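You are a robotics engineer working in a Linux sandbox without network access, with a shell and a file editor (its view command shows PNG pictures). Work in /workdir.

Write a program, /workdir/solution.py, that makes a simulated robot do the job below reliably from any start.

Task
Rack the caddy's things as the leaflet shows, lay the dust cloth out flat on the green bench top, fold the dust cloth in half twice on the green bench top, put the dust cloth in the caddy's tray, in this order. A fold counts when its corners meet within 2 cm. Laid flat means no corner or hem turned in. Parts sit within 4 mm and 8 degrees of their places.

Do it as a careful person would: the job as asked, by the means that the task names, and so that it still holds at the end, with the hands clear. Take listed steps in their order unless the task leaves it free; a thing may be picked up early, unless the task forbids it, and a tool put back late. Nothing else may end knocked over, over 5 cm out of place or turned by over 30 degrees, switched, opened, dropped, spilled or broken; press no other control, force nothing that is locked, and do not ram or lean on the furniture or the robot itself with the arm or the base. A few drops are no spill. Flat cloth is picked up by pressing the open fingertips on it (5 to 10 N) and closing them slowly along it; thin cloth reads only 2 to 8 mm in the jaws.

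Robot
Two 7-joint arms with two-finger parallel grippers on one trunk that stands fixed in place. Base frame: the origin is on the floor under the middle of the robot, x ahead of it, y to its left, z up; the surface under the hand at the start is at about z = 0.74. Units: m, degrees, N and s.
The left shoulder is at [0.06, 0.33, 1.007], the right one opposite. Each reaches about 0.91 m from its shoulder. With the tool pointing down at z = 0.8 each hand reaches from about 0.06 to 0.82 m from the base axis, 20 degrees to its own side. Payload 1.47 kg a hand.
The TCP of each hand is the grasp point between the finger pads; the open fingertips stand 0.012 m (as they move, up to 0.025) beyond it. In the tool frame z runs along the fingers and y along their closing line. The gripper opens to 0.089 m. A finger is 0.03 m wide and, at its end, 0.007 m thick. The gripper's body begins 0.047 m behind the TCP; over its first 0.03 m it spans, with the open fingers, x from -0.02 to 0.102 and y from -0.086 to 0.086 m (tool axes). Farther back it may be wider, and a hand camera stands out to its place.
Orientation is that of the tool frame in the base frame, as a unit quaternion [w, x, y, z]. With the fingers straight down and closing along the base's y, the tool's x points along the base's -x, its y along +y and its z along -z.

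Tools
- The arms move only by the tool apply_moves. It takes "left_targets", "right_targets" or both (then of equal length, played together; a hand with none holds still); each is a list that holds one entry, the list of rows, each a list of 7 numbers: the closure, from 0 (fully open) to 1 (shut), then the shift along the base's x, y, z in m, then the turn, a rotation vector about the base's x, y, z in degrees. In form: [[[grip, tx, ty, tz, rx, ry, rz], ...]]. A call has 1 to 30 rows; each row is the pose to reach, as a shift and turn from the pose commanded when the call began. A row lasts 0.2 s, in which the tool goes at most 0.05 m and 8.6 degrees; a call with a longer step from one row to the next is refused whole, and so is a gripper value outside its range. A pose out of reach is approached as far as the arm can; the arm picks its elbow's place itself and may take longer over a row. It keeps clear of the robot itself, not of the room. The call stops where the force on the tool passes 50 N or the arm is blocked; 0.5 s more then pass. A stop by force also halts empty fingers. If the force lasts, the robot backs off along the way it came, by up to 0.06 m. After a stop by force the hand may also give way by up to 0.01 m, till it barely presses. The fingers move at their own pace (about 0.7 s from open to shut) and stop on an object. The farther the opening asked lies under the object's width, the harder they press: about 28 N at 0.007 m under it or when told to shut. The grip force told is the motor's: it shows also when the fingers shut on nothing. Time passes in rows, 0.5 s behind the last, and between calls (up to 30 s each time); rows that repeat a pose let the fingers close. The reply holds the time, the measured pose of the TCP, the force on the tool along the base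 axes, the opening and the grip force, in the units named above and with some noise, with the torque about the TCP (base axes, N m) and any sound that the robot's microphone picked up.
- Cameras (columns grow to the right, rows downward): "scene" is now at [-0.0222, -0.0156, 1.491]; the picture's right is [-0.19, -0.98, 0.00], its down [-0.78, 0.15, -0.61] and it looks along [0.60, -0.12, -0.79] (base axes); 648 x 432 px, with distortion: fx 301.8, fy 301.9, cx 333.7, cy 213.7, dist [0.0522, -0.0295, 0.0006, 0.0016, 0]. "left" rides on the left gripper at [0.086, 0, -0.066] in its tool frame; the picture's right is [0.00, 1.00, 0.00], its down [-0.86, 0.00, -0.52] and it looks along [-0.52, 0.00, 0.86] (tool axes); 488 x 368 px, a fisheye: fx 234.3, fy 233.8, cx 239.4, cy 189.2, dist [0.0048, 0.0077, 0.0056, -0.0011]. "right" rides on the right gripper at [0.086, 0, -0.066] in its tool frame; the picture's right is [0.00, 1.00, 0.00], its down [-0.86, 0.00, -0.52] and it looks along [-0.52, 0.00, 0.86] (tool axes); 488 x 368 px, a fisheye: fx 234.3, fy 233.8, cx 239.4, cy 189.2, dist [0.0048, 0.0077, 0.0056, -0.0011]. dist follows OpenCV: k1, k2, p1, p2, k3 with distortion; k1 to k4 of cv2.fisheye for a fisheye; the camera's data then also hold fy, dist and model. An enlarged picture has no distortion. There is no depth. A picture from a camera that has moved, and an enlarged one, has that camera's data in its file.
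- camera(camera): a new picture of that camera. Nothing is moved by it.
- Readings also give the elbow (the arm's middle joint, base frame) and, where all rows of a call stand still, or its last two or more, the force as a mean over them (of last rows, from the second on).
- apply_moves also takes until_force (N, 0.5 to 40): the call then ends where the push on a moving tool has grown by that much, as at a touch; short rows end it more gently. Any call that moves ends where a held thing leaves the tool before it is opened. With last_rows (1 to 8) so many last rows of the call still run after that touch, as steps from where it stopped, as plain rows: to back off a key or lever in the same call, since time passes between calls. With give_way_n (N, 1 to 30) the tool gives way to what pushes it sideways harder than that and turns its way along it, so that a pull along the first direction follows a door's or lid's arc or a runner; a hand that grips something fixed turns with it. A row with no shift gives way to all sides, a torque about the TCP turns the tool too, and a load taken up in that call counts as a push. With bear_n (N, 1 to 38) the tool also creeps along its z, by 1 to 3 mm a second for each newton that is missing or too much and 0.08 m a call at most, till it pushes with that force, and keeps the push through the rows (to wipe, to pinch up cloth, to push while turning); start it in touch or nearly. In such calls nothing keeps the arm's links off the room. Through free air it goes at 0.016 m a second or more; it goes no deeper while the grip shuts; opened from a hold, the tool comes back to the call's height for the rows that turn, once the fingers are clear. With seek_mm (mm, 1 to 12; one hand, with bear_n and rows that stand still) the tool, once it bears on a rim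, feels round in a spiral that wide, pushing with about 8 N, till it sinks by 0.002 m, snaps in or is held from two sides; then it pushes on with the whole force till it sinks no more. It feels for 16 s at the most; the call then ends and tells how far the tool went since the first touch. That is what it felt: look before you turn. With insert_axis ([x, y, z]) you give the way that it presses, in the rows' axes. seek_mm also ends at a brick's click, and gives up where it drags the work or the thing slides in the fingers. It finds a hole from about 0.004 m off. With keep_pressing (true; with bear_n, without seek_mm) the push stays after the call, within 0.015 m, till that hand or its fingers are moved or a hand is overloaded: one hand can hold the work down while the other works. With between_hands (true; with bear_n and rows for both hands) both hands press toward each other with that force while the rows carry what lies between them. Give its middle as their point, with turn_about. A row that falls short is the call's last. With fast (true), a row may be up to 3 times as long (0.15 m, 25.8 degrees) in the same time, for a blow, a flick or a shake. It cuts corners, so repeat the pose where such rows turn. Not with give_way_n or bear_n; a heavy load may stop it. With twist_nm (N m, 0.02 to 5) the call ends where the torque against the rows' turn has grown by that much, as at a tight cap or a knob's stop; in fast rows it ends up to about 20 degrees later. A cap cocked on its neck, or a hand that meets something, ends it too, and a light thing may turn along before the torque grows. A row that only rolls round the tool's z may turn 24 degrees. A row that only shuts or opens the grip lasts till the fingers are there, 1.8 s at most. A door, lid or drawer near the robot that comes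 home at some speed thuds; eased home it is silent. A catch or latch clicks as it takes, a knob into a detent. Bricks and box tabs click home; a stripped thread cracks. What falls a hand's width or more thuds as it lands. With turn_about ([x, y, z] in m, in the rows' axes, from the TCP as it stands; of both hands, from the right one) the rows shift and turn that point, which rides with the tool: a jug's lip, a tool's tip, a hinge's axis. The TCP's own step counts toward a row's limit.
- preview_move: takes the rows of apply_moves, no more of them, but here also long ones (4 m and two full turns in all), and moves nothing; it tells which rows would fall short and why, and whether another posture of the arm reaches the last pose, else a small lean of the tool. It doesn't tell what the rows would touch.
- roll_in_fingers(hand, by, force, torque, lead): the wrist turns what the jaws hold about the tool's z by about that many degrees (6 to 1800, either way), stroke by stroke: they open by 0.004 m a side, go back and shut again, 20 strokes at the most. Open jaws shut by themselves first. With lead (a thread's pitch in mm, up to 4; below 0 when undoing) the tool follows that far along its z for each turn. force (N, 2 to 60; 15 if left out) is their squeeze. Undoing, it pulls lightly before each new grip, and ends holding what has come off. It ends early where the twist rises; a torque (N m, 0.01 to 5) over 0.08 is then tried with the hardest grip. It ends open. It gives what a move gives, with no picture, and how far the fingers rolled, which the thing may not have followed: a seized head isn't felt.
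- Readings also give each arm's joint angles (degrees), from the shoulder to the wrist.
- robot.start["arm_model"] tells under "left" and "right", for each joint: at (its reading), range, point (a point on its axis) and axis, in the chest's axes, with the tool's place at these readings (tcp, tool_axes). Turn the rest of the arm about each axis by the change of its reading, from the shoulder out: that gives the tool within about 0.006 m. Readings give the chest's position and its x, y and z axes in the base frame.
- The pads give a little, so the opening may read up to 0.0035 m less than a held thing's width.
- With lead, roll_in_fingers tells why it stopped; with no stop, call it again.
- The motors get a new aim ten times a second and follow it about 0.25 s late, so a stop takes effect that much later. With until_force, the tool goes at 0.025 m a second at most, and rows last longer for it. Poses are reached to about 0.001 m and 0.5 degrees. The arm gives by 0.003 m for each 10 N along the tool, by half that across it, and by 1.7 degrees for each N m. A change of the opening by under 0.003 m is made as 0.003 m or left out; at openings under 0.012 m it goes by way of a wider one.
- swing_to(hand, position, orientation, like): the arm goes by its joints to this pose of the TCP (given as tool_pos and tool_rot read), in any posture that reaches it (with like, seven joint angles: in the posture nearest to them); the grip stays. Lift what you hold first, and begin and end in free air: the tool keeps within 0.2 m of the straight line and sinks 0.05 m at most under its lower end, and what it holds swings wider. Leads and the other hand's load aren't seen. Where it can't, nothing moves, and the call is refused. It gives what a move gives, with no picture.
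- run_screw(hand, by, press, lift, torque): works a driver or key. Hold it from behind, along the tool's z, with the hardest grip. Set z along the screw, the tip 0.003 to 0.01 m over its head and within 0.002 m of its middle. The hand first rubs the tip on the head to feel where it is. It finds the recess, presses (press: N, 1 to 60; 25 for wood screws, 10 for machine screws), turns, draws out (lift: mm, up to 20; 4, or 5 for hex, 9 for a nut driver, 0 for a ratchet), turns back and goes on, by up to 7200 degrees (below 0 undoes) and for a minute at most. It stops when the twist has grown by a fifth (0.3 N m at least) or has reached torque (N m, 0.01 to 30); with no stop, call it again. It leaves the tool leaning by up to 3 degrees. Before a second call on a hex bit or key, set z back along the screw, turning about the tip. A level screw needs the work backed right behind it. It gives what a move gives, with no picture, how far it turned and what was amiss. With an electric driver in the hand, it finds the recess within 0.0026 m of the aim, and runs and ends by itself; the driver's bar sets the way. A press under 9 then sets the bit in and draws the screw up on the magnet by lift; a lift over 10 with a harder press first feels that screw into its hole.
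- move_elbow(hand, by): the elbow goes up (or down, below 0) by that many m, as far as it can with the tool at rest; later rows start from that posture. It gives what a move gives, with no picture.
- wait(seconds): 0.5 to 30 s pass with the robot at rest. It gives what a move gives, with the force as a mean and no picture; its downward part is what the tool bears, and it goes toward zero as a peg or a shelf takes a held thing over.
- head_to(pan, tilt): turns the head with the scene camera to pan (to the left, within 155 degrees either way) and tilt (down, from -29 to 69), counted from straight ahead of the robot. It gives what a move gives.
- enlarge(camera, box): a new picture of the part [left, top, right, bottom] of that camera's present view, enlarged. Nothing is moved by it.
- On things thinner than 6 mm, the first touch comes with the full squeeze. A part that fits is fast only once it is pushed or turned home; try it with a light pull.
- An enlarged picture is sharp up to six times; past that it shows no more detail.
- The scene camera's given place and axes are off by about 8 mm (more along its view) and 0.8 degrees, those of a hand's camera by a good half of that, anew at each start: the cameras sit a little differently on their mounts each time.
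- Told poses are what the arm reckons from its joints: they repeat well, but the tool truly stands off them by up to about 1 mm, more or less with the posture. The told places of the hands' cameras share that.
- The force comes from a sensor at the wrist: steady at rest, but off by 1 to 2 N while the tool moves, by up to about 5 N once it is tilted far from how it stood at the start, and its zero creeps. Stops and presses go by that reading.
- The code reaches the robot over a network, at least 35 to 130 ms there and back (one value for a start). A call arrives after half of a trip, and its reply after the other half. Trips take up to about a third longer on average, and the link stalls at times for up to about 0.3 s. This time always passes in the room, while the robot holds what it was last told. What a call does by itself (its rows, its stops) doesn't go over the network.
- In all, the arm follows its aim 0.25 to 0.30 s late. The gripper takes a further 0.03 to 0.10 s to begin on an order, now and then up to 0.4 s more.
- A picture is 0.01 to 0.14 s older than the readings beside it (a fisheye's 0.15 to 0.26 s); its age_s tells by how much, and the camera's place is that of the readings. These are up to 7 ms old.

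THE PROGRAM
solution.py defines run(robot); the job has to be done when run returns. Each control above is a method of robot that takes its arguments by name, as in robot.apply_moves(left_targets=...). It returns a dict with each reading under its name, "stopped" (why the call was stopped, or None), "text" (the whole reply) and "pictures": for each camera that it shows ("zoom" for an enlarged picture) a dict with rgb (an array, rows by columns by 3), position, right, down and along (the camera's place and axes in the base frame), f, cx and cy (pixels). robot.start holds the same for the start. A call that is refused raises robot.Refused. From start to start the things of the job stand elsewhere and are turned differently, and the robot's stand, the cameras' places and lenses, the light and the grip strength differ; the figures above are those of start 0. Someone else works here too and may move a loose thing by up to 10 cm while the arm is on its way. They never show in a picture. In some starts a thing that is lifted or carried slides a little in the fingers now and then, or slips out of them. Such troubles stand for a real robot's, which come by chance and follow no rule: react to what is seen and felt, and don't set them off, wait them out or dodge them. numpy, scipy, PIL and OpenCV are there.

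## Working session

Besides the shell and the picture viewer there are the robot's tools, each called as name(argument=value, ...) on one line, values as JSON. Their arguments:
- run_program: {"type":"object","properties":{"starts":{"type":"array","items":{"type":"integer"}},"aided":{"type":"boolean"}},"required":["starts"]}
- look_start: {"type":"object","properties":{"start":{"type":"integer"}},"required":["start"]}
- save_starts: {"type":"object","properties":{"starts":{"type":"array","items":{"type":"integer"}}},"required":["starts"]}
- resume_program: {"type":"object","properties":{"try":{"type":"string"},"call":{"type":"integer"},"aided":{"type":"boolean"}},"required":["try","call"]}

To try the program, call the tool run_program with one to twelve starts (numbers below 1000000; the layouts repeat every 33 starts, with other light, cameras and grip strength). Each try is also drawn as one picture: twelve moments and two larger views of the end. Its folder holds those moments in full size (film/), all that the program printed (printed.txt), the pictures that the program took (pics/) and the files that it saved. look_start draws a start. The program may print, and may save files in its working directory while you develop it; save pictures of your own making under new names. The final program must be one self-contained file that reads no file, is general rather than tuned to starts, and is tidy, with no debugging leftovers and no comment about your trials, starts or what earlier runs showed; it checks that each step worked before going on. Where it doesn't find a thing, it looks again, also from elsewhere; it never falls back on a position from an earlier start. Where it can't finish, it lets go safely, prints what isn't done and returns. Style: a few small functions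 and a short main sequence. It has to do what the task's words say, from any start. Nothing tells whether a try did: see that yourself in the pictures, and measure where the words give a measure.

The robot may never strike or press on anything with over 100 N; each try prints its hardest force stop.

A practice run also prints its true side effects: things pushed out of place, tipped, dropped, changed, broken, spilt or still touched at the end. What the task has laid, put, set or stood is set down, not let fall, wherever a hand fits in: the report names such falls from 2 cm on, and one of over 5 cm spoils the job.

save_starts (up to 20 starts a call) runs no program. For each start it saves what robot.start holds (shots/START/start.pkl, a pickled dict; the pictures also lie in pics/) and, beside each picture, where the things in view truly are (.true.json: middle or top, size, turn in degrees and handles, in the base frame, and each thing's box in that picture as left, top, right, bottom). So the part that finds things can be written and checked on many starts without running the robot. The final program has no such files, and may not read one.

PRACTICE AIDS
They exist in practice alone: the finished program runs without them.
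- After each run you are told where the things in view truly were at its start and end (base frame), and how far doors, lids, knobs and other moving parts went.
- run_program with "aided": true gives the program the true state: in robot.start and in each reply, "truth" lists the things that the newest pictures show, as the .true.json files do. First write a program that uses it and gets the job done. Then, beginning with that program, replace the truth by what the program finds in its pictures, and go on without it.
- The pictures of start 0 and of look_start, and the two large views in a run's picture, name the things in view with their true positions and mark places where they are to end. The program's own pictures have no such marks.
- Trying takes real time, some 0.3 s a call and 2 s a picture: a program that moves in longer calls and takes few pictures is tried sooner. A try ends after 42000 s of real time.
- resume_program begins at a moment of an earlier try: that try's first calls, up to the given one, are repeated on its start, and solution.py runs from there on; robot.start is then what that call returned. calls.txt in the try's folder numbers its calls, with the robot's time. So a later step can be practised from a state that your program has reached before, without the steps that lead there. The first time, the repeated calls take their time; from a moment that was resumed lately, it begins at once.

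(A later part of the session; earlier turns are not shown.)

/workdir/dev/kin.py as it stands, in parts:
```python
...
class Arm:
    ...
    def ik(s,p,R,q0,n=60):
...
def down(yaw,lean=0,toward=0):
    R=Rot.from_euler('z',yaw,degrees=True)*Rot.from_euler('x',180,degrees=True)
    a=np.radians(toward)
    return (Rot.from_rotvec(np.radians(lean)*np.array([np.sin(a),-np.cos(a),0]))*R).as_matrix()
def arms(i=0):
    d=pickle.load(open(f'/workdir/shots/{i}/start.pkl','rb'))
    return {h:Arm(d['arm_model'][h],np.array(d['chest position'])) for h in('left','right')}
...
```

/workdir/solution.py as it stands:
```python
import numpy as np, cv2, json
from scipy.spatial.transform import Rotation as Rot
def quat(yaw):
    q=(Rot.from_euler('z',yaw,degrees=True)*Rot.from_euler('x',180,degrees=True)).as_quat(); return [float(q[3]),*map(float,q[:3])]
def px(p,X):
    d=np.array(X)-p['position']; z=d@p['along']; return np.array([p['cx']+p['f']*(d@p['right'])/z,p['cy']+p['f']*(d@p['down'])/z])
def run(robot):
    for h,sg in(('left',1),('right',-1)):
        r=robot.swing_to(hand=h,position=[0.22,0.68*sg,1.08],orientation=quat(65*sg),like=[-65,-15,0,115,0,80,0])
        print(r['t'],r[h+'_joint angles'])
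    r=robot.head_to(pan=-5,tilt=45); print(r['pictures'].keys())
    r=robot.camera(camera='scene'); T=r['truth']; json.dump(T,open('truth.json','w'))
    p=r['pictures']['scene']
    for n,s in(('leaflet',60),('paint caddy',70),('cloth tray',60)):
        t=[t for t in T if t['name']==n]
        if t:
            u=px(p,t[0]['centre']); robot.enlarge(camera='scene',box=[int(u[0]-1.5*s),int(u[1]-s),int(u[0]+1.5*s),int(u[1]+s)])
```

run_program(starts=[0,1,2,3,4,5,6,7,8,9,10], aided=true)

```text
start 0: the program ran to its end; ended at 9 s after 4 calls; force stops 0; side effects: none; picture: runs/004_start0/film.png
truly, at the start (base frame, m): blue tester pot middle [0.452, -0.427, 0.774], turned -7.0 degrees; green tester pot middle [0.47, -0.282, 0.774], turned -7.0 degrees; red tester pot middle [0.615, -0.3, 0.774], turned -7.0 degrees; roller sleeve middle [0.606, -0.373, 0.796], turned -97.0 degrees; roller sleeve middle [0.597, -0.445, 0.796], turned -97.0 degrees; yellow edging tape middle [0.539, -0.324, 0.758], turned -97.0 degrees; purple edging tape middle [0.529, -0.403, 0.758], turned -97.0 degrees; sanding sponge middle [0.461, -0.355, 0.783], turned 173.0 degrees; dust cloth middle [0.606, 0.198, 0.757], its own corners [[0.7, 0.323, 0.745], [0.493, 0.284, 0.745], [0.498, 0.08, 0.755], [0.723, 0.114, 0.745]], 43% lying open; green bench top top [0.721, -0.12, 0.74], turned -90.0 degrees; caddy's tray top [0.534, -0.364, 0.746], turned -97.0 degrees; cloth tray middle [0.606, 0.196, 0.748], turned -81.0 degrees; paint caddy middle [0.59, -0.371, 0.775], turned -97.0 degrees; leaflet middle [0.898, -0.043, 0.873], turned -92.0 degrees
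truly, at the end (base frame, m): blue tester pot middle [0.452, -0.427, 0.774], turned -7.0 degrees; green tester pot middle [0.47, -0.282, 0.774], turned -7.0 degrees; red tester pot middle [0.615, -0.3, 0.774], turned -7.0 degrees; roller sleeve middle [0.606, -0.373, 0.796], turned -97.0 degrees; roller sleeve middle [0.597, -0.445, 0.796], turned -97.0 degrees; yellow edging tape middle [0.539, -0.324, 0.758], turned -97.0 degrees; purple edging tape middle [0.529, -0.403, 0.758], turned -97.0 degrees; sanding sponge middle [0.461, -0.355, 0.783], turned 173.0 degrees; dust cloth middle [0.606, 0.198, 0.757], its own corners [[0.7, 0.323, 0.745], [0.493, 0.284, 0.745], [0.498, 0.08, 0.755], [0.723, 0.114, 0.745]], 43% lying open; green bench top top [0.721, -0.12, 0.74], turned -90.0 degrees; caddy's tray top [0.534, -0.364, 0.746], turned -97.0 degrees
3.8 [-64.6, -18.2, -0.7, 116.9, -0.2, 81.3, -0.1]
7.6 [-65.3, -18.0, -0.1, 116.7, 0.0, 81.4, -0.2]
dict_keys([])

start 1: the program ran to its end; ended at 8 s after 4 calls; force stops 0; side effects: none; picture: runs/004_start1/film.png
truly, at the start (base frame, m): blue tester pot middle [0.573, -0.278, 0.774], turned -121.0 degrees; green tester pot middle [0.699, -0.352, 0.774], turned -121.0 degrees; red tester pot middle [0.625, -0.478, 0.774], turned -121.0 degrees; roller sleeve middle [0.562, -0.441, 0.796], turned 149.0 degrees; roller sleeve middle [0.499, -0.403, 0.796], turned 149.0 degrees; yellow edging tape middle [0.634, -0.398, 0.758], turned 149.0 degrees; purple edging tape middle [0.565, -0.357, 0.758], turned 149.0 degrees; sanding sponge middle [0.636, -0.315, 0.783], turned 59.0 degrees; dust cloth middle [0.593, 0.341, 0.757], its own corners [[0.716, 0.437, 0.745], [0.506,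 0.453, 0.745], [0.458, 0.255, 0.755], [0.684, 0.23, 0.745]], 42% lying open; green bench top top [0.721, 0.03, 0.74], turned -90.0 degrees; caddy's tray top [0.599, -0.378, 0.746], turned 149.0 degrees; cloth tray middle [0.593, 0.339, 0.748], turned -96.0 degrees; paint caddy middle [0.57, -0.427, 0.775], turned 149.0 degrees
truly, at the end (base frame, m): blue tester pot middle [0.573, -0.278, 0.774], turned -121.0 degrees; green tester pot middle [0.699, -0.352, 0.774], turned -121.0 degrees; red tester pot middle [0.625, -0.478, 0.774], turned -121.0 degrees; roller sleeve middle [0.562, -0.441, 0.796], turned 149.0 degrees; roller sleeve middle [0.499, -0.403, 0.796], turned 149.0 degrees; yellow edging tape middle [0.634, -0.398, 0.758], turned 149.0 degrees; purple edging tape middle [0.565, -0.357, 0.758], turned 149.0 degrees; sanding sponge middle [0.636, -0.315, 0.783], turned 59.0 degrees; dust cloth middle [0.593, 0.341, 0.757], its own corners [[0.716, 0.437, 0.745], [0.506, 0.453, 0.745], [0.458, 0.255, 0.755], [0.684, 0.23, 0.745]], 42% lying open; green bench top top [0.721, 0.03, 0.74], turned -90.0 degrees; caddy's tray top [0.599, -0.378, 0.746], turned 149.0 degrees
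3.7 [-64.3, -18.1, -1.0, 116.7, -0.2, 81.5, -0.3]
7.0 [-65.3, -18.1, -0.2, 116.8, 0.2, 81.3, -0.6]
dict_keys([])

start 2: the program ran to its end; ended at 8 s after 4 calls; force stops 0; side effects: none; picture: runs/004_start2/film.png
truly, at the start (base frame, m): blue tester pot middle [0.77, -0.356, 0.774], turned 174.0 degrees; green tester pot middle [0.755, -0.501, 0.774], turned 174.0 degrees; red tester pot middle [0.61, -0.487, 0.774], turned 174.0 degrees; roller sleeve middle [0.617, -0.414, 0.796], turned 84.0 degrees; roller sleeve middle [0.625, -0.342, 0.796], turned 84.0 degrees; yellow edging tape middle [0.686, -0.461, 0.758], turned 84.0 degrees; purple edging tape middle [0.694, -0.382, 0.758], turned 84.0 degrees; sanding sponge middle [0.763, -0.429, 0.783], turned -6.0 degrees; dust cloth middle [0.575, 0.127, 0.757], its own corners [[0.709, 0.208, 0.745], [0.502, 0.249, 0.745], [0.431, 0.059, 0.755], [0.652, 0.006, 0.745]], 43% lying open; green bench top top [0.721, -0.12, 0.74], turned -90.0 degrees; caddy's tray top [0.69, -0.421, 0.746], turned 84.0 degrees; cloth tray middle [0.575, 0.125, 0.748], turned -103.0 degrees
truly, at the end (base frame, m): blue tester pot middle [0.77, -0.356, 0.774], turned 174.0 degrees; green tester pot middle [0.755, -0.501, 0.774], turned 174.0 degrees; red tester pot middle [0.61, -0.487, 0.774], turned 174.0 degrees; roller sleeve middle [0.617, -0.414, 0.796], turned 84.0 degrees; roller sleeve middle [0.625, -0.342, 0.796], turned 84.0 degrees; yellow edging tape middle [0.686, -0.461, 0.758], turned 84.0 degrees; purple edging tape middle [0.694, -0.382, 0.758], turned 84.0 degrees; sanding sponge middle [0.763, -0.429, 0.783], turned -6.0 degrees; dust cloth middle [0.575, 0.127, 0.757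], its own corners [[0.709, 0.208, 0.745], [0.502, 0.249, 0.745], [0.431, 0.059, 0.755], [0.652, 0.006, 0.745]], 43% lying open; green bench top top [0.721, -0.12, 0.74], turned -90.0 degrees; caddy's tray top [0.69, -0.421, 0.746], turned 84.0 degrees
3.6 [-64.8, -18.1, -0.7, 116.8, 0.0, 81.5, -0.6]
6.9 [-64.6, -18.0, -0.8, 116.7, -0.1, 81.5, -0.4]
dict_keys([])

start 3: the program ran to its end; ended at 9 s after 4 calls; force stops 0; side effects: none; picture: runs/004_start3/film.png
truly, at the start (base frame, m): blue tester pot middle [0.771, -0.338, 0.774], turned 156.0 degrees; green tester pot middle [0.711, -0.471, 0.774], turned 156.0 degrees; red tester pot middle [0.578, -0.412, 0.774], turned 156.0 degrees; roller sleeve middle [0.608, -0.345, 0.796], turned 66.0 degrees; roller sleeve middle [0.637, -0.279, 0.796], turned 66.0 degrees; yellow edging tape middle [0.658, -0.412, 0.758], turned 66.0 degrees; purple edging tape middle [0.691, -0.338, 0.758], turned 66.0 degrees; sanding sponge middle [0.741, -0.404, 0.783], turned -24.0 degrees; dust cloth middle [0.586, 0.356, 0.757], its own corners [[0.717, 0.442, 0.745], [0.509, 0.475, 0.745], [0.445, 0.281, 0.755], [0.668, 0.238, 0.745]], 43% lying open; green bench top top [0.721, 0.08, 0.74], turned -90.0 degrees; caddy's tray top [0.674, -0.375, 0.746], turned 66.0 degrees; cloth tray middle [0.586, 0.354, 0.748], turned -100.0 degrees
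truly, at the end (base frame, m): blue tester pot middle [0.771, -0.338, 0.774], turned 156.0 degrees; green tester pot middle [0.711, -0.471, 0.774], turned 156.0 degrees; red tester pot middle [0.578, -0.412, 0.774], turned 156.0 degrees; roller sleeve middle [0.608, -0.345, 0.796], turned 66.0 degrees; roller sleeve middle [0.637, -0.279, 0.796], turned 66.0 degrees; yellow edging tape middle [0.658, -0.412, 0.758], turned 66.0 degrees; purple edging tape middle [0.691, -0.338, 0.758], turned 66.0 degrees; sanding sponge middle [0.741, -0.404, 0.783], turned -24.0 degrees; dust cloth middle [0.586, 0.356, 0.757], its own corners [[0.717, 0.442, 0.745], [0.509, 0.475, 0.745], [0.445, 0.281, 0.755], [0.668, 0.238, 0.745]], 43% lying open; green bench top top [0.721, 0.08, 0.74], turned -90.0 degrees; caddy's tray top [0.674, -0.375, 0.746], turned 66.0 degrees
3.8 [-65.8, -18.1, 0.3, 116.8, 0.1, 81.3, -0.3]
7.2 [-64.1, -18.0, -1.3, 116.6, -0.1, 81.5, -0.2]
dict_keys([])

start 4: the program ran to its end; ended at 9 s after 4 calls; force stops 0; side effects: none; picture: runs/004_start4/film.png
truly, at the start (base frame, m): blue tester pot middle [0.593, -0.114, 0.774], turned -105.0 degrees; green tester pot middle [0.734, -0.152, 0.774], turned -105.0 degrees; red tester pot middle [0.695, -0.293, 0.774], turned -105.0 degrees; roller sleeve middle [0.625, -0.274, 0.796], turned 165.0 degrees; roller sleeve middle [0.554, -0.255, 0.796], turned 165.0 degrees; yellow edging tape middle [0.683, -0.214, 0.758], turned 165.0 degrees; purple edging tape middle [0.605, -0.193, 0.758], turned 165.0 degrees; sanding sponge middle [0.663, -0.133, 0.783], turned 75.0 degrees; dust cloth middle [0.607, 0.275, 0.757], its own corners [[0.651, 0.425, 0.745], [0.471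, 0.315, 0.745], [0.547, 0.126, 0.755], [0.746, 0.238, 0.745]], 43% lying open; green bench top top [0.721, -0.02, 0.74], turned -90.0 degrees; caddy's tray top [0.644, -0.204, 0.746], turned 165.0 degrees; cloth tray middle [0.608, 0.273, 0.748], turned -60.0 degrees; paint caddy middle [0.629, -0.259, 0.775], turned 165.0 degrees
truly, at the end (base frame, m): blue tester pot middle [0.593, -0.114, 0.774], turned -105.0 degrees; green tester pot middle [0.734, -0.152, 0.774], turned -105.0 degrees; red tester pot middle [0.695, -0.293, 0.774], turned -105.0 degrees; roller sleeve middle [0.625, -0.274, 0.796], turned 165.0 degrees; roller sleeve middle [0.554, -0.255, 0.796], turned 165.0 degrees; yellow edging tape middle [0.683, -0.214, 0.758], turned 165.0 degrees; purple edging tape middle [0.605, -0.193, 0.758], turned 165.0 degrees; sanding sponge middle [0.663, -0.133, 0.783], turned 75.0 degrees; dust cloth middle [0.607, 0.275, 0.757], its own corners [[0.651, 0.425, 0.745], [0.471, 0.315, 0.745], [0.547, 0.126, 0.755], [0.746, 0.238, 0.745]], 43% lying open; green bench top top [0.721, -0.02, 0.74], turned -90.0 degrees; caddy's tray top [0.644, -0.204, 0.746], turned 165.0 degrees
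3.8 [-65.4, -18.1, -0.2, 116.7, 0.2, 81.4, -0.6]
7.4 [-65.2, -18.1, -0.3, 116.8, -0.1, 81.4, -0.3]
dict_keys([])

start 5: the program ran to its end; ended at 8 s after 4 calls; force stops 0; side effects: none; picture: runs/004_start5/film.png
truly, at the start (base frame, m): blue tester pot middle [0.785, -0.399, 0.774], turned 158.0 degrees; green tester pot middle [0.731, -0.534, 0.774], turned 158.0 degrees; red tester pot middle [0.595, -0.481, 0.774], turned 158.0 degrees; roller sleeve middle [0.622, -0.413, 0.796], turned 68.0 degrees; roller sleeve middle [0.649, -0.345, 0.796], turned 68.0 degrees; yellow edging tape middle [0.675, -0.477, 0.758], turned 68.0 degrees; purple edging tape middle [0.705, -0.402, 0.758], turned 68.0 degrees; sanding sponge middle [0.758, -0.467, 0.783], turned -22.0 degrees; dust cloth middle [0.604, 0.392, 0.757], its own corners [[0.714, 0.502, 0.745], [0.504, 0.492, 0.745], [0.481, 0.29, 0.755], [0.708, 0.293, 0.745]], 42% lying open; green bench top top [0.671, 0.03, 0.74], turned -90.0 degrees; caddy's tray top [0.69, -0.44, 0.746], turned 68.0 degrees
truly, at the end (base frame, m): blue tester pot middle [0.785, -0.399, 0.774], turned 158.0 degrees; green tester pot middle [0.731, -0.534, 0.774], turned 158.0 degrees; red tester pot middle [0.595, -0.481, 0.774], turned 158.0 degrees; roller sleeve middle [0.622, -0.413, 0.796], turned 68.0 degrees; roller sleeve middle [0.649, -0.345, 0.796], turned 68.0 degrees; yellow edging tape middle [0.675, -0.477, 0.758], turned 68.0 degrees; purple edging tape middle [0.705, -0.402, 0.758], turned 68.0 degrees; sanding sponge middle [0.758, -0.467, 0.783], turned -22.0 degrees; dust cloth middle [0.604, 0.392, 0.757], its own corners [[0.714, 0.502, 0.745], [0.504, 0.492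, 0.745], [0.481, 0.29, 0.755], [0.708, 0.293, 0.745]], 42% lying open; green bench top top [0.671, 0.03, 0.74], turned -90.0 degrees; caddy's tray top [0.69, -0.44, 0.746], turned 68.0 degrees
3.5 [-65.8, -18.1, 0.2, 116.8, 0.2, 81.4, -0.8]
7.0 [-65.9, -18.3, 0.4, 117.0, 0.1, 81.1, -0.7]
dict_keys([])

start 6: the program ran to its end; ended at 9 s after 4 calls; force stops 0; side effects: none; picture: runs/004_start6/film.png
truly, at the start (base frame, m): blue tester pot middle [0.44, -0.435, 0.774], turned -36.0 degrees; green tester pot middle [0.525, -0.317, 0.774], turned -36.0 degrees; red tester pot middle [0.644, -0.402, 0.774], turned -36.0 degrees; roller sleeve middle [0.601, -0.461, 0.796], turned -126.0 degrees; roller sleeve middle [0.559, -0.52, 0.796], turned -126.0 degrees; yellow edging tape middle [0.565, -0.386, 0.758], turned -126.0 degrees; purple edging tape middle [0.518, -0.451, 0.758], turned -126.0 degrees; sanding sponge middle [0.483, -0.376, 0.783], turned 144.0 degrees; dust cloth middle [0.55, 0.362, 0.757], its own corners [[0.678, 0.452, 0.745], [0.469, 0.479, 0.745], [0.412, 0.283, 0.755], [0.636, 0.247, 0.745]], 43% lying open; green bench top top [0.671, -0.02, 0.74], turned -90.0 degrees; caddy's tray top [0.542, -0.419, 0.746], turned -126.0 degrees; paint caddy middle [0.588, -0.452, 0.775], turned -126.0 degrees; leaflet middle [0.83, -0.012, 0.873], turned -91.0 degrees; cloth tray middle [0.55, 0.36, 0.748], turned -98.0 degrees
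truly, at the end (base frame, m): blue tester pot middle [0.44, -0.435, 0.774], turned -36.0 degrees; green tester pot middle [0.525, -0.317, 0.774], turned -36.0 degrees; red tester pot middle [0.644, -0.402, 0.774], turned -36.0 degrees; roller sleeve middle [0.601, -0.461, 0.796], turned -126.0 degrees; roller sleeve middle [0.559, -0.52, 0.796], turned -126.0 degrees; yellow edging tape middle [0.565, -0.386, 0.758], turned -126.0 degrees; purple edging tape middle [0.518, -0.451, 0.758], turned -126.0 degrees; sanding sponge middle [0.483, -0.376, 0.783], turned 144.0 degrees; dust cloth middle [0.55, 0.362, 0.757], its own corners [[0.678, 0.452, 0.745], [0.469, 0.479, 0.745], [0.412, 0.283, 0.755], [0.636, 0.247, 0.745]], 43% lying open; green bench top top [0.671, -0.02, 0.74], turned -90.0 degrees; caddy's tray top [0.542, -0.419, 0.746], turned -126.0 degrees
3.6 [-64.2, -18.2, -1.1, 116.9, -0.2, 81.3, -0.2]
7.4 [-63.6, -18.1, -1.6, 116.7, -0.4, 81.5, 0.2]
dict_keys([])

start 7: the program ran to its end; ended at 9 s after 4 calls; force stops 0; side effects: none; picture: runs/004_start7/film.png
truly, at the start (base frame, m): blue tester pot middle [0.424, -0.289, 0.774], turned -80.0 degrees; green tester pot middle [0.568, -0.265, 0.774], turned -80.0 degrees; red tester pot middle [0.592, -0.409, 0.774], turned -80.0 degrees; roller sleeve middle [0.52, -0.421, 0.796], turned -170.0 degrees; roller sleeve middle [0.448, -0.433, 0.796], turned -170.0 degrees; yellow edging tape middle [0.547, -0.342, 0.758], turned -170.0 degrees; purple edging tape middle [0.468, -0.355, 0.758], turned -170.0 degrees; sanding sponge middle [0.496, -0.277, 0.783], turned 100.0 degrees; dust cloth middle [0.6, 0.289, 0.757], its own corners [[0.718, 0.391, 0.745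], [0.507, 0.397, 0.745], [0.469, 0.197, 0.755], [0.697, 0.183, 0.745]], 42% lying open; green bench top top [0.671, -0.02, 0.74], turned -90.0 degrees; caddy's tray top [0.508, -0.349, 0.746], turned -170.0 degrees; paint caddy middle [0.517, -0.405, 0.775], turned -170.0 degrees; cloth tray middle [0.6, 0.287, 0.748], turned -93.0 degrees
truly, at the end (base frame, m): blue tester pot middle [0.424, -0.289, 0.774], turned -80.0 degrees; green tester pot middle [0.568, -0.265, 0.774], turned -80.0 degrees; red tester pot middle [0.592, -0.409, 0.774], turned -80.0 degrees; roller sleeve middle [0.52, -0.421, 0.796], turned -170.0 degrees; roller sleeve middle [0.448, -0.433, 0.796], turned -170.0 degrees; yellow edging tape middle [0.547, -0.342, 0.758], turned -170.0 degrees; purple edging tape middle [0.468, -0.355, 0.758], turned -170.0 degrees; sanding sponge middle [0.496, -0.277, 0.783], turned 100.0 degrees; dust cloth middle [0.6, 0.289, 0.757], its own corners [[0.718, 0.391, 0.745], [0.507, 0.397, 0.745], [0.469, 0.197, 0.755], [0.697, 0.183, 0.745]], 42% lying open; green bench top top [0.671, -0.02, 0.74], turned -90.0 degrees; caddy's tray top [0.508, -0.349, 0.746], turned -170.0 degrees
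3.6 [-65.4, -18.0, -0.1, 116.6, 0.0, 81.7, -0.3]
7.4 [-65.7, -18.0, 0.2, 116.7, 0.1, 81.3, -0.6]
dict_keys([])

start 8: the program ran to its end; ended at 8 s after 4 calls; force stops 0; side effects: none; picture: runs/004_start8/film.png
truly, at the start (base frame, m): blue tester pot middle [0.546, -0.115, 0.774], turned -100.0 degrees; green tester pot middle [0.69, -0.14, 0.774], turned -100.0 degrees; red tester pot middle [0.665, -0.284, 0.774], turned -100.0 degrees; roller sleeve middle [0.593, -0.272, 0.796], turned 170.0 degrees; roller sleeve middle [0.521, -0.259, 0.796], turned 170.0 degrees; yellow edging tape middle [0.645, -0.206, 0.758], turned 170.0 degrees; purple edging tape middle [0.566, -0.193, 0.758], turned 170.0 degrees; sanding sponge middle [0.618, -0.128, 0.783], turned 80.0 degrees; dust cloth middle [0.656, 0.343, 0.757], its own corners [[0.741, 0.474, 0.745], [0.537, 0.421, 0.745], [0.556, 0.218, 0.755], [0.778, 0.268, 0.745]], 42% lying open; green bench top top [0.771, -0.02, 0.74], turned -90.0 degrees; caddy's tray top [0.606, -0.2, 0.746], turned 170.0 degrees; paint caddy middle [0.596, -0.256, 0.775], turned 170.0 degrees
truly, at the end (base frame, m): blue tester pot middle [0.546, -0.115, 0.774], turned -100.0 degrees; green tester pot middle [0.69, -0.14, 0.774], turned -100.0 degrees; red tester pot middle [0.665, -0.284, 0.774], turned -100.0 degrees; roller sleeve middle [0.593, -0.272, 0.796], turned 170.0 degrees; roller sleeve middle [0.521, -0.259, 0.796], turned 170.0 degrees; yellow edging tape middle [0.645, -0.206, 0.758], turned 170.0 degrees; purple edging tape middle [0.566, -0.193, 0.758], turned 170.0 degrees; sanding sponge middle [0.618, -0.128, 0.783], turned 80.0 degrees; dust cloth middle [0.656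, 0.343, 0.757], its own corners [[0.741, 0.474, 0.745], [0.537, 0.421, 0.745], [0.556, 0.218, 0.755], [0.778, 0.268, 0.745]], 42% lying open; green bench top top [0.771, -0.02, 0.74], turned -90.0 degrees; caddy's tray top [0.606, -0.2, 0.746], turned 170.0 degrees
3.5 [-65.9, -18.1, 0.3, 116.8, 0.2, 81.2, -0.5]
7.1 [-65.4, -18.1, 0.0, 116.8, -0.2, 81.4, -0.2]
dict_keys([])

start 9: the program ran to its end; ended at 8 s after 4 calls; force stops 0; side effects: none; picture: runs/004_start9/film.png
truly, at the start (base frame, m): blue tester pot middle [0.617, -0.566, 0.774], turned 76.0 degrees; green tester pot middle [0.475, -0.532, 0.774], turned 76.0 degrees; red tester pot middle [0.51, -0.39, 0.774], turned 76.0 degrees; roller sleeve middle [0.581, -0.407, 0.796], turned -14.0 degrees; roller sleeve middle [0.652, -0.424, 0.796], turned -14.0 degrees; yellow edging tape middle [0.525, -0.469, 0.758], turned -14.0 degrees; purple edging tape middle [0.603, -0.488, 0.758], turned -14.0 degrees; sanding sponge middle [0.546, -0.549, 0.783], turned -104.0 degrees; dust cloth middle [0.708, 0.27, 0.757], its own corners [[0.775, 0.411, 0.745], [0.58, 0.331, 0.745], [0.626, 0.133, 0.755], [0.84, 0.212, 0.745]], 43% lying open; green bench top top [0.721, -0.07, 0.74], turned -90.0 degrees; caddy's tray top [0.564, -0.478, 0.746], turned -14.0 degrees; paint caddy middle [0.577, -0.423, 0.775], turned -14.0 degrees
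truly, at the end (base frame, m): blue tester pot middle [0.617, -0.566, 0.774], turned 76.0 degrees; green tester pot middle [0.475, -0.532, 0.774], turned 76.0 degrees; red tester pot middle [0.51, -0.39, 0.774], turned 76.0 degrees; roller sleeve middle [0.581, -0.407, 0.796], turned -14.0 degrees; roller sleeve middle [0.652, -0.424, 0.796], turned -14.0 degrees; yellow edging tape middle [0.525, -0.469, 0.758], turned -14.0 degrees; purple edging tape middle [0.603, -0.488, 0.758], turned -14.0 degrees; sanding sponge middle [0.546, -0.549, 0.783], turned -104.0 degrees; dust cloth middle [0.708, 0.27, 0.757], its own corners [[0.775, 0.411, 0.745], [0.58, 0.331, 0.745], [0.626, 0.133, 0.755], [0.84, 0.212, 0.745]], 43% lying open; green bench top top [0.721, -0.07, 0.74], turned -90.0 degrees; caddy's tray top [0.564, -0.478, 0.746], turned -14.0 degrees
3.5 [-64.6, -18.1, -0.9, 116.8, 0.0, 81.4, -0.6]
7.2 [-67.9, -18.2, 2.0, 116.8, 0.7, 81.3, -1.2]
dict_keys([])

start 10: the program ran to its end; ended at 9 s after 4 calls; force stops 0; side effects: none; picture: runs/004_start10/film.png
truly, at the start (base frame, m): blue tester pot middle [0.452, -0.516, 0.774], turned -1.0 degrees; green tester pot middle [0.454, -0.37, 0.774], turned -1.0 degrees; red tester pot middle [0.6, -0.372, 0.774], turned -1.0 degrees; roller sleeve middle [0.599, -0.445, 0.796], turned -91.0 degrees; roller sleeve middle [0.598, -0.518, 0.796], turned -91.0 degrees; yellow edging tape middle [0.527, -0.404, 0.758], turned -91.0 degrees; purple edging tape middle [0.526, -0.484, 0.758], turned -91.0 degrees; sanding sponge middle [0.453, -0.443, 0.783], turned 179.0 degrees; dust cloth middle [0.587, 0.28, 0.757], its own corners [[0.711, 0.376, 0.745], [0.501, 0.393,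 0.745], [0.452, 0.195, 0.755], [0.678, 0.169, 0.745]], 42% lying open; green bench top top [0.721, -0.02, 0.74], turned -90.0 degrees; caddy's tray top [0.526, -0.444, 0.746], turned -91.0 degrees; paint caddy middle [0.583, -0.445, 0.775], turned -91.0 degrees; cloth tray middle [0.587, 0.278, 0.748], turned -96.0 degrees; leaflet middle [0.862, -0.042, 0.873], turned -93.0 degrees
truly, at the end (base frame, m): blue tester pot middle [0.452, -0.516, 0.774], turned -1.0 degrees; green tester pot middle [0.454, -0.37, 0.774], turned -1.0 degrees; red tester pot middle [0.6, -0.372, 0.774], turned -1.0 degrees; roller sleeve middle [0.599, -0.445, 0.796], turned -91.0 degrees; roller sleeve middle [0.598, -0.518, 0.796], turned -91.0 degrees; yellow edging tape middle [0.527, -0.404, 0.758], turned -91.0 degrees; purple edging tape middle [0.526, -0.484, 0.758], turned -91.0 degrees; sanding sponge middle [0.453, -0.443, 0.783], turned 179.0 degrees; dust cloth middle [0.587, 0.28, 0.757], its own corners [[0.711, 0.376, 0.745], [0.501, 0.393, 0.745], [0.452, 0.195, 0.755], [0.678, 0.169, 0.745]], 42% lying open; green bench top top [0.721, -0.02, 0.74], turned -90.0 degrees; caddy's tray top [0.526, -0.444, 0.746], turned -91.0 degrees
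3.7 [-65.6, -18.0, 0.0, 116.6, 0.1, 81.6, -0.5]
7.5 [-65.6, -18.3, 0.1, 116.9, 0.1, 81.3, -0.5]
dict_keys([])
```

```bash
cd /workdir; ls runs/004_start9 runs/004_start9/pics; cat runs/004_start9/truth.json | head -c 3000
```

```text
runs/004_start9:
calls.txt
film
film.png
pics
printed.txt
solution.py
truth.json

runs/004_start9/pics:
000_left.json
000_left.png
000_right.json
000_right.png
000_scene.json
000_scene.png
005_scene.json
005_scene.png
[{"name": "blue tester pot", "centre": [0.617, -0.566, 0.774], "size": [0.042, 0.042, 0.056], "yaw": 76.0, "tilt": 0, "foot_top_z": [0.746, 0.802]}, {"name": "green tester pot", "centre": [0.475, -0.532, 0.774], "size": [0.042, 0.042, 0.056], "yaw": 76.0, "tilt": 0, "foot_top_z": [0.746, 0.802]}, {"name": "red tester pot", "centre": [0.51, -0.39, 0.774], "size": [0.042, 0.042, 0.056], "yaw": 76.0, "tilt": 0, "foot_top_z": [0.746, 0.802]}, {"name": "roller sleeve", "centre": [0.581, -0.407, 0.796], "size": [0.035, 0.035, 0.1], "yaw": -14.0, "tilt": 0, "foot_top_z": [0.746, 0.846]}, {"name": "roller sleeve", "centre": [0.652, -0.424, 0.796], "size": [0.035, 0.035, 0.1], "yaw": -14.0, "tilt": 0, "foot_top_z": [0.746, 0.846]}, {"name": "yellow edging tape", "centre": [0.525, -0.469, 0.758], "size": [0.048, 0.048, 0.024], "yaw": -14.0, "tilt": 0, "foot_top_z": [0.746, 0.77]}, {"name": "purple edging tape", "centre": [0.603, -0.488, 0.758], "size": [0.048, 0.048, 0.024], "yaw": -14.0, "tilt": 0, "foot_top_z": [0.746, 0.77]}, {"name": "sanding sponge", "centre": [0.546, -0.549, 0.783], "size": [0.054, 0.024, 0.075], "yaw": -104.0, "tilt": 0, "foot_top_z": [0.746, 0.821]}, {"name": "dust cloth", "centre": [0.708, 0.27, 0.757], "corners": [[0.58, 0.331, 0.745], [0.626, 0.133, 0.755], [0.84, 0.212, 0.745], [0.775, 0.411, 0.745]], "top_z":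 0.79, "own_corners": [[0.775, 0.411, 0.745], [0.58, 0.331, 0.745], [0.626, 0.133, 0.755], [0.84, 0.212, 0.745]], "lies_open": 0.43}, {"name": "green bench top", "top": [0.721, -0.07, 0.74], "size": [1.05, 0.64], "yaw": -90.0}, {"name": "caddy's tray", "top": [0.564, -0.478, 0.746], "size": [0.222, 0.222], "yaw": -14.0}]
```

View /workdir/runs/004_start9/pics/004_scene.png

```text
The path /workdir/runs/004_start9/pics/004_scene.png does not exist. Please provide a valid path.
```

View /workdir/runs/004_start9/pics/005_scene.png

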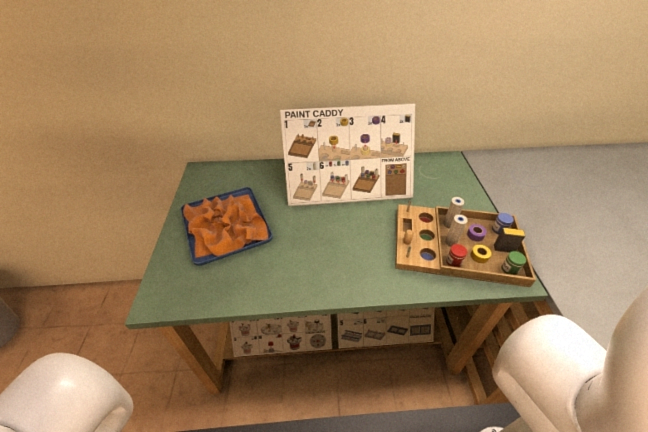

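```bash
cd /workdir; cat runs/004_start9/pics/005_scene.json; cat runs/004_start9/calls.txt
```

```text
{"position": [-0.0137, -0.0076, 1.5016], "right": [-0.0856, -0.9963, 0.0], "down": [-0.7052, 0.0606, -0.7065], "along": [0.7039, -0.0605, -0.7077], "f": 328.3, "cx": 333.7, "cy": 213.7, "fy": 328.4, "dist": [0.0522, -0.0295, 0.0006, 0.0016, 0], "model": "radial", "age_s": 0.021}1 3.5 s swing_to
2 7.2 s swing_to
3 8.3 s head_to
4 8.4 s camera
```

```bash
cd /workdir/dev; cat > cam.py <<'E'
import numpy as np, cv2, json, pickle, glob
def load(path):
    path=path[:-4] if path.endswith('.png') else path
    p=json.load(open(path+'.json'))
    for k in('position','right','down','along','dist'):
        if k in p:p[k]=np.array(p[k])
    p['rgb']=cv2.imread(path+'.png')[:,:,::-1].copy();return p
def project(p,X):
    d=np.asarray(X,float)-p['position'];z=d@p['along'];x=d@p['right']/z;y=d@p['down']/z
    m=p.get('model');k=p.get('dist')
    if m=='fisheye':
        r=np.hypot(x,y)+1e-12;t=np.arctan2(r*np.abs(z),z);t2=t*t;s=np.sign(z)*t*(1+t2*(k[0]+t2*(k[1]+t2*(k[2]+t2*k[3]))))/r;x=x*s;y=y*s
    elif m=='radial':
        r2=np.minimum(x*x+y*y,2.5);s=1+r2*(k[0]+r2*(k[1]+r2*k[4]));x,y=x*s+2*k[2]*x*y+k[3]*(r2+2*x*x),y*s+k[2]*(r2+2*y*y)+2*k[3]*x*y
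    return np.stack([p['cx']+p['f']*x,p['cy']+p.get('fy',p['f'])*y],-1)
def ortho(p,x0,x1,y0,y1,z,res):
    X,Y=np.meshgrid(np.arange(x1,x0,-res),np.arange(y1,y0,-res),indexing='ij')
    u=project(p,np.stack([X,Y,np.full_like(X,z)],-1)).astype(np.float32)
    return cv2.remap(p['rgb'],u[...,0],u[...,1],cv2.INTER_LINEAR)
def truth(i):
    th={}
    for c in('scene','left','right'):
        for t in json.load(open(f'/workdir/shots/{i%33}/pics/000_{c}.true.json'))['things']:
            th[(t['name'],tuple(t.get('centre',t.get('top'))))]=t
    o={}
    for (n,_),t in th.items(): o[n if n not in o else n+'2']=t
    return o
def tile(ims,n):
    h=max(i.shape[0] for i in ims);w=max(i.shape[1] for i in ims)
    o=np.zeros((-(-len(ims)//n)*h,n*w,3),np.uint8)
    for k,i in enumerate(ims):
        if i.ndim==2:i=np.dstack([i]*3)
        o[k//n*h:k//n*h+i.shape[0],k%n*w:k%n*w+i.shape[1]]=i
    return o
def save(n,rgb): cv2.imwrite(n,np.ascontiguousarray(rgb[:,:,::-1]))
E
python3 - <<'E'
from cam import *
ims=[]
res=0.004
for i in range(33):
    p=load(f'/workdir/shots/{i}/pics/000_scene')
    if i<11:p=load(f'/workdir/runs/004_start{i}/pics/005_scene')
    o=ortho(p,0.2,1.16,-0.8,0.65,0.74,res)
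    f=lambda x,y:(int((0.65-y)/res),int((1.16-x)/res))
    for sg in(1,-1): cv2.circle(o,f(0.06,0.33*sg),int(0.715/res),(255,255,0),1)
    T=truth(i);b=T['green bench top']['top']
    cv2.rectangle(o,f(b[0]-.32,b[1]-.525),f(b[0]+.32,b[1]+.525),(0,255,0),1)
    cv2.putText(o,str(i),(5,20),0,0.7,(0,255,255),2)
    ims.append(o)
save('/tmp/a.png',tile(ims[:16],4));save('/tmp/b.png',tile(ims[16:],4))
E
```

```text
(no output)
```

View /tmp/a.png

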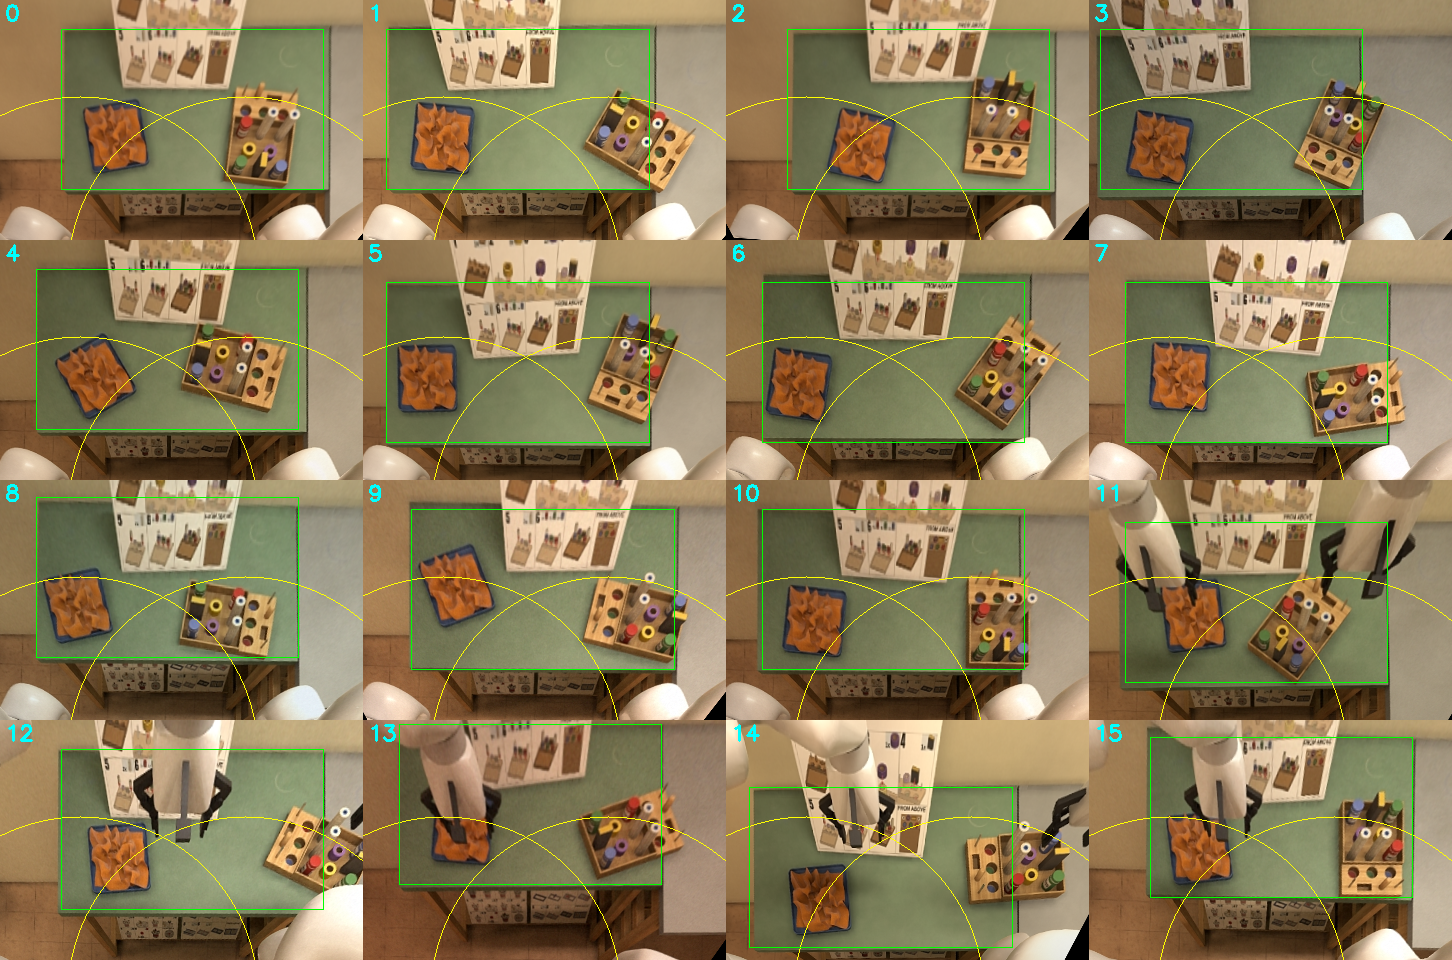

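View /tmp/b.png

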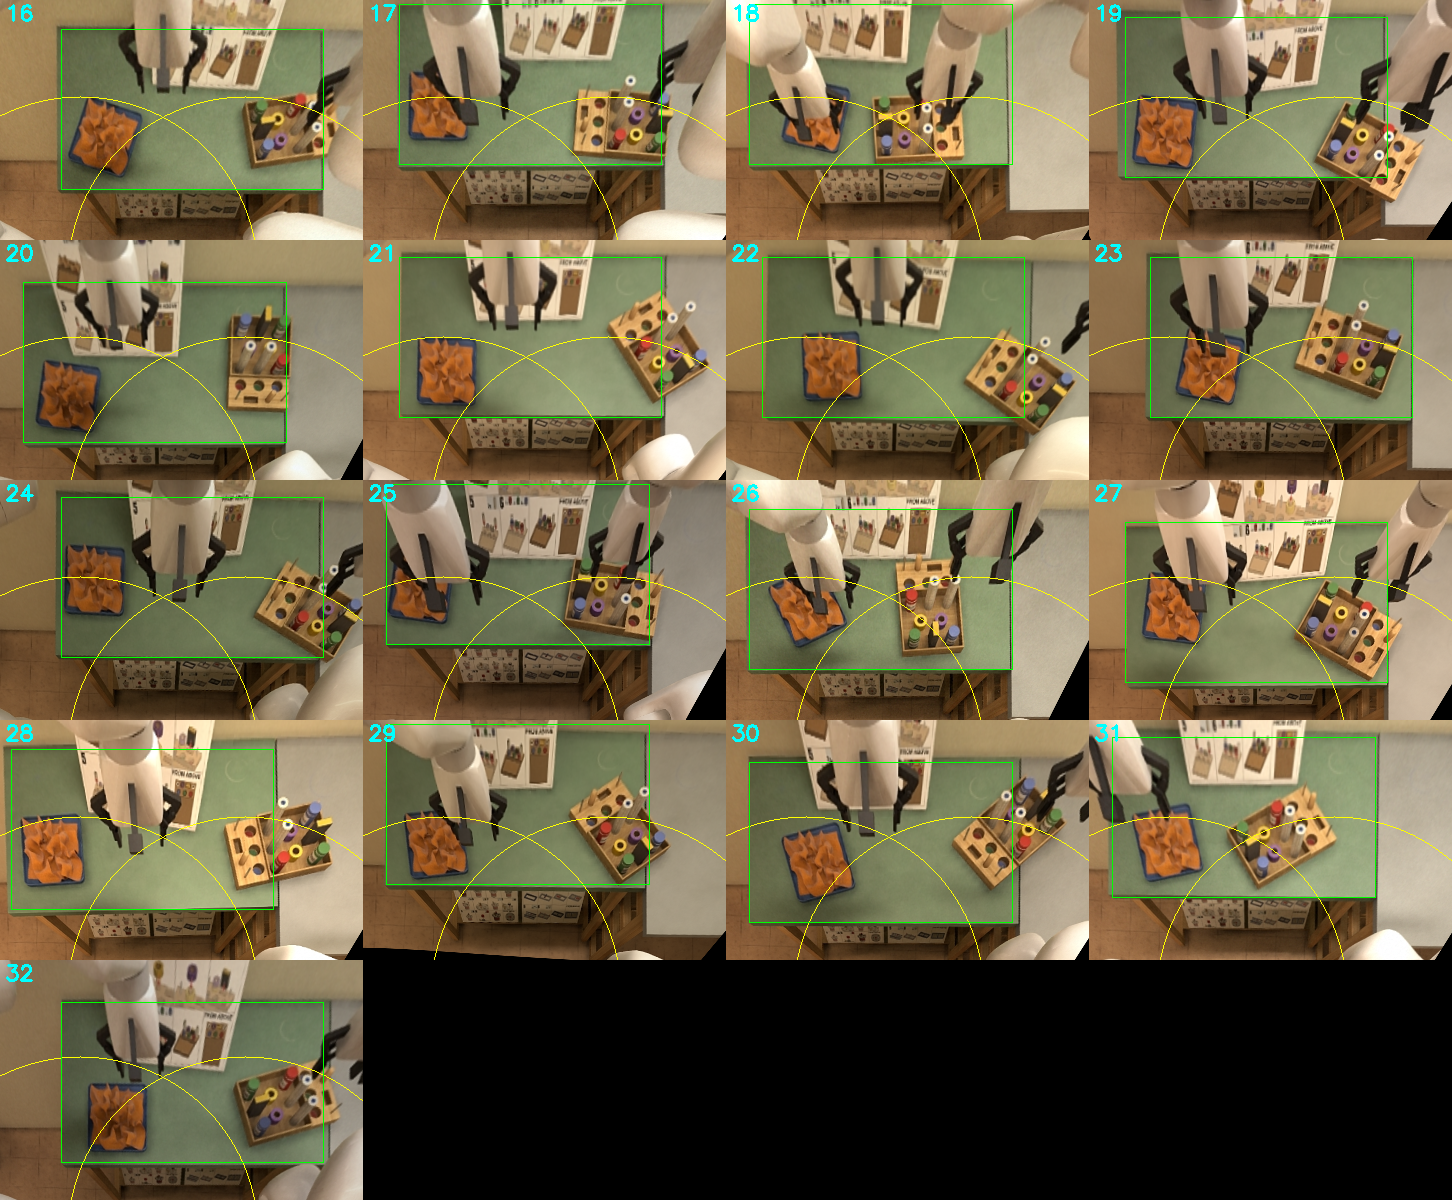

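```bash
cd /workdir/dev; cat > lib0.py <<'E'
import numpy as np
import cv2
from scipy.spatial.transform import Rotation as Rot

SHOULDER = {"left": np.array([0.06, 0.33]), "right": np.array([0.06, -0.33])}
SIDE = {"left": 1, "right": -1}
OPEN = 0.089

def unit(deg):
    return np.array([np.cos(np.radians(deg)), np.sin(np.radians(deg))])
def heading(v):
    return np.degrees(np.arctan2(v[1], v[0]))
def wrap(a, about=0.0, period=360.0):
    return (a - about + period / 2) % period - period / 2 + about
def pose(xy, z, yaw, lean=(0, 0), width=OPEN):
    return np.array([xy[0], xy[1], z, yaw, lean[0], lean[1], width], float)
def rotation(p):
    return Rot.from_rotvec([p[5], -p[4], 0], degrees=True) * Rot.from_euler("xz", [180, p[3]], degrees=True)
def P(p, **k):
    q=np.array(p,float)
    for n,v in k.items():
        if n=='xy': q[:2]=v
        elif n=='dxy': q[:2]+=v
        elif n=='lean': q[4:6]=v
        elif n[0]=='d': q[dict(x=0,y=1,z=2,yaw=3,w=6)[n[1:]]]+=v
        else: q[dict(x=0,y=1,z=2,yaw=3,w=6)[n]]=v
    return q

class Rig:
    def __init__(s, robot):
        s.robot = robot; s.now = dict(robot.start); s.width = {h: s.now[h+'_gripper_width'] if s.now.get(h+'_grip_force',0)<5 else 0 for h in SIDE} if 'left_gripper_width' in s.now else None
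        if s.width is None:
            s.call('wait',seconds=0.5); s.width = {h: s.now[h+'_gripper_width'] if s.now.get(h+'_grip_force',0)<5 else 0 for h in SIDE}
    def call(s, name, **k):
        r = getattr(s.robot, name)(**k); s.now.update(r); return r
    def at(s, h):
        w, x, y, z = s.now[h + "_tool_rot"]; R = Rot.from_quat([x, y, z, w]); p = np.array(s.now[h + "_tool_pos"])
        f = R.apply([0, 0, 1]); n = np.hypot(f[0], f[1]) + 1e-9
        lean = f[:2] / n * np.degrees(np.arctan2(n, -f[2]))
        side = (Rot.from_rotvec([-lean[1], lean[0], 0], degrees=True) * R).apply([1, 0, 0])
        return pose(p, p[2], wrap(heading(side), heading(p[:2] - SHOULDER[h])), lean, s.width[h])
    def move(s, step=0.04, turn=7.5, gstep=1.0, hold=0, opts={}, **paths):
        hands = list(paths); start = np.array([s.at(h) for h in hands])
        keys = np.stack([np.atleast_2d(paths[h]) for h in hands], 1)
        rows = []; a = start
        for b in keys:
            d = b - a
            n = max(1, int(np.ceil(max(np.linalg.norm(d[:, :3], axis=1).max() / step, np.linalg.norm(d[:, 3:6], axis=1).max() / turn, np.abs(d[:,6]).max()/gstep))))
            rows += [a + d * (i + 1) / n for i in range(n)]; a = b
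        rows += [a] * hold
        while rows:
            n = 30 if len(rows)<=30 and np.abs(np.array(rows)[:,:,3]-start[:,3]).max()<160 else 20
            part, rows = rows[:n], rows[n:]
            t = {}
            for k, h in enumerate(hands):
                R0 = rotation(start[k]).inv()
                t[h + "_targets"] = [[[float(np.clip(1 - p[k][6] / OPEN, 0, 1)), *map(float, p[k][:3] - start[k][:3]), *map(float, (rotation(p[k]) * R0).as_rotvec(degrees=True))] for p in part]]
                s.width[h] = part[-1][k][6]
            r = s.call("apply_moves", **t, **opts)
            if r["stopped"]: print('stopped:',r['stopped']); return r["stopped"]
            start = part[-1]
    def swing(s, h, p):
        x, y, z, w = rotation(p).as_quat(); az = heading(p[:2] - SHOULDER[h])
        like = [-SIDE[h] * az, 10, 0, 100, 0, 70, SIDE[h] * wrap(p[3] - az)]
        return s.call("swing_to", hand=h, position=[float(v) for v in p[:3]], orientation=[float(v) for v in (w, x, y, z)], like=[float(v) for v in like])
    def park(s,h):
        s.swing(h,pose((0.22,0.68*SIDE[h]),1.08,65*SIDE[h]))
    def log(s, tag='', hands=('left','right')):
        print(f"{tag} t={s.now['t']}", *[f"{h[0]}:{np.round(s.at(h)[:3],4).tolist()} {np.round(s.at(h)[3:6]).tolist()} F{s.now[h+'_contact_force']} w{s.now[h+'_gripper_width']} g{s.now[h+'_grip_force']}" for h in hands], s.now.get('sound',''))
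    def zoom(s, X, r, cam='scene'):
        if not hasattr(s,'scene'): s.scene=s.call('camera',camera='scene')['pictures']['scene']
        p=s.scene; d=np.array(X)-p['position']; z=d@p['along']; u=p['cx']+p['f']*(d@p['right'])/z; v=p['cy']+p['f']*(d@p['down'])/z; k=p['f']*r/z
        return s.call('enlarge',camera=cam,box=[int(max(0,u-1.5*k)),int(max(0,v-k)),int(min(648,u+1.5*k)),int(min(432,v+k))])['pictures']['zoom']
    def thing(s,n): 
        return next((t for t in s.now.get('truth',[]) if t['name']==n),None)
    def cloth(s,tag=''):
        t=s.thing('dust cloth')
        if t: print(tag,'cloth',t['own_corners'],t['top_z'],t['lies_open'],{k:v for k,v in t.items() if k not in('name','centre','corners','top_z','own_corners','lies_open','box')}); return np.array(t['own_corners'])
E
cat > x.sh <<'E'
#!/bin/bash
cat /workdir/dev/lib0.py - > /workdir/solution.py
E
chmod +x x.sh
python3 - <<'E'
from kin import *
A=arms()
for h in A:
    print(h,A[h].ik(np.array([0.5,0.33 if h=='left' else -0.33,0.8]),down(40),[0,10,0,100,0,70,0])[0].round())
E
./x.sh <<'E'
def pinch(g,force=7,**ps):
    g.move(**{h:P(p,dz=0.04) for h,p in ps.items()})
    for h,p in ps.items():
        g.move(**{h:P(p,dz=-0.01)},step=0.005,opts=dict(until_force=4)); g.log('touch',[h])
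        g.move(**{h:P(g.at(h),w=0)},gstep=0.004,hold=2,opts=dict(bear_n=force)); g.log('shut',[h])
def run(robot):
    g=Rig(robot)
    for h in SIDE: g.park(h)
    g.call('head_to',pan=5,tilt=48)
    g.zoom([0.587,0.278,0.75],0.14)
    C=g.cloth(); c=C.mean(0)[:2]
    ps={}
    for h,k in(('left',1),('right',2)):
        d=c-C[k,:2]; d/=np.linalg.norm(d)
        ps[h]=pose(C[k,:2]+0.035*d,0.76,wrap(heading(d),heading(C[k,:2]-SHOULDER[h]),180),width=0.04)
        print(ps[h])
        g.swing(h,P(ps[h],z=0.92))
    g.log()
    g.call('camera',camera='left');g.call('camera',camera='right')
    pinch(g,**ps)
    g.zoom([0.5,0.278,0.75],0.14);g.call('camera',camera='left');g.call('camera',camera='right')
    g.move(**{h:P(g.at(h),z=0.9) for h in SIDE},step=0.02);g.log()
    g.zoom([0.5,0.278,0.85],0.2);g.cloth()
    g.move(left=pose((0.5,0.13),1.12,0,width=0),right=pose((0.5,-0.13),1.12,0,width=0),step=0.02);g.log()
    g.zoom([0.5,0,0.95],0.25);g.cloth()
E
```

```text
left [  2.  11.  -2. 135.   1.  35.  39.]
right [ -2.  11.   2. 135.  -1.  35. -39.]
```

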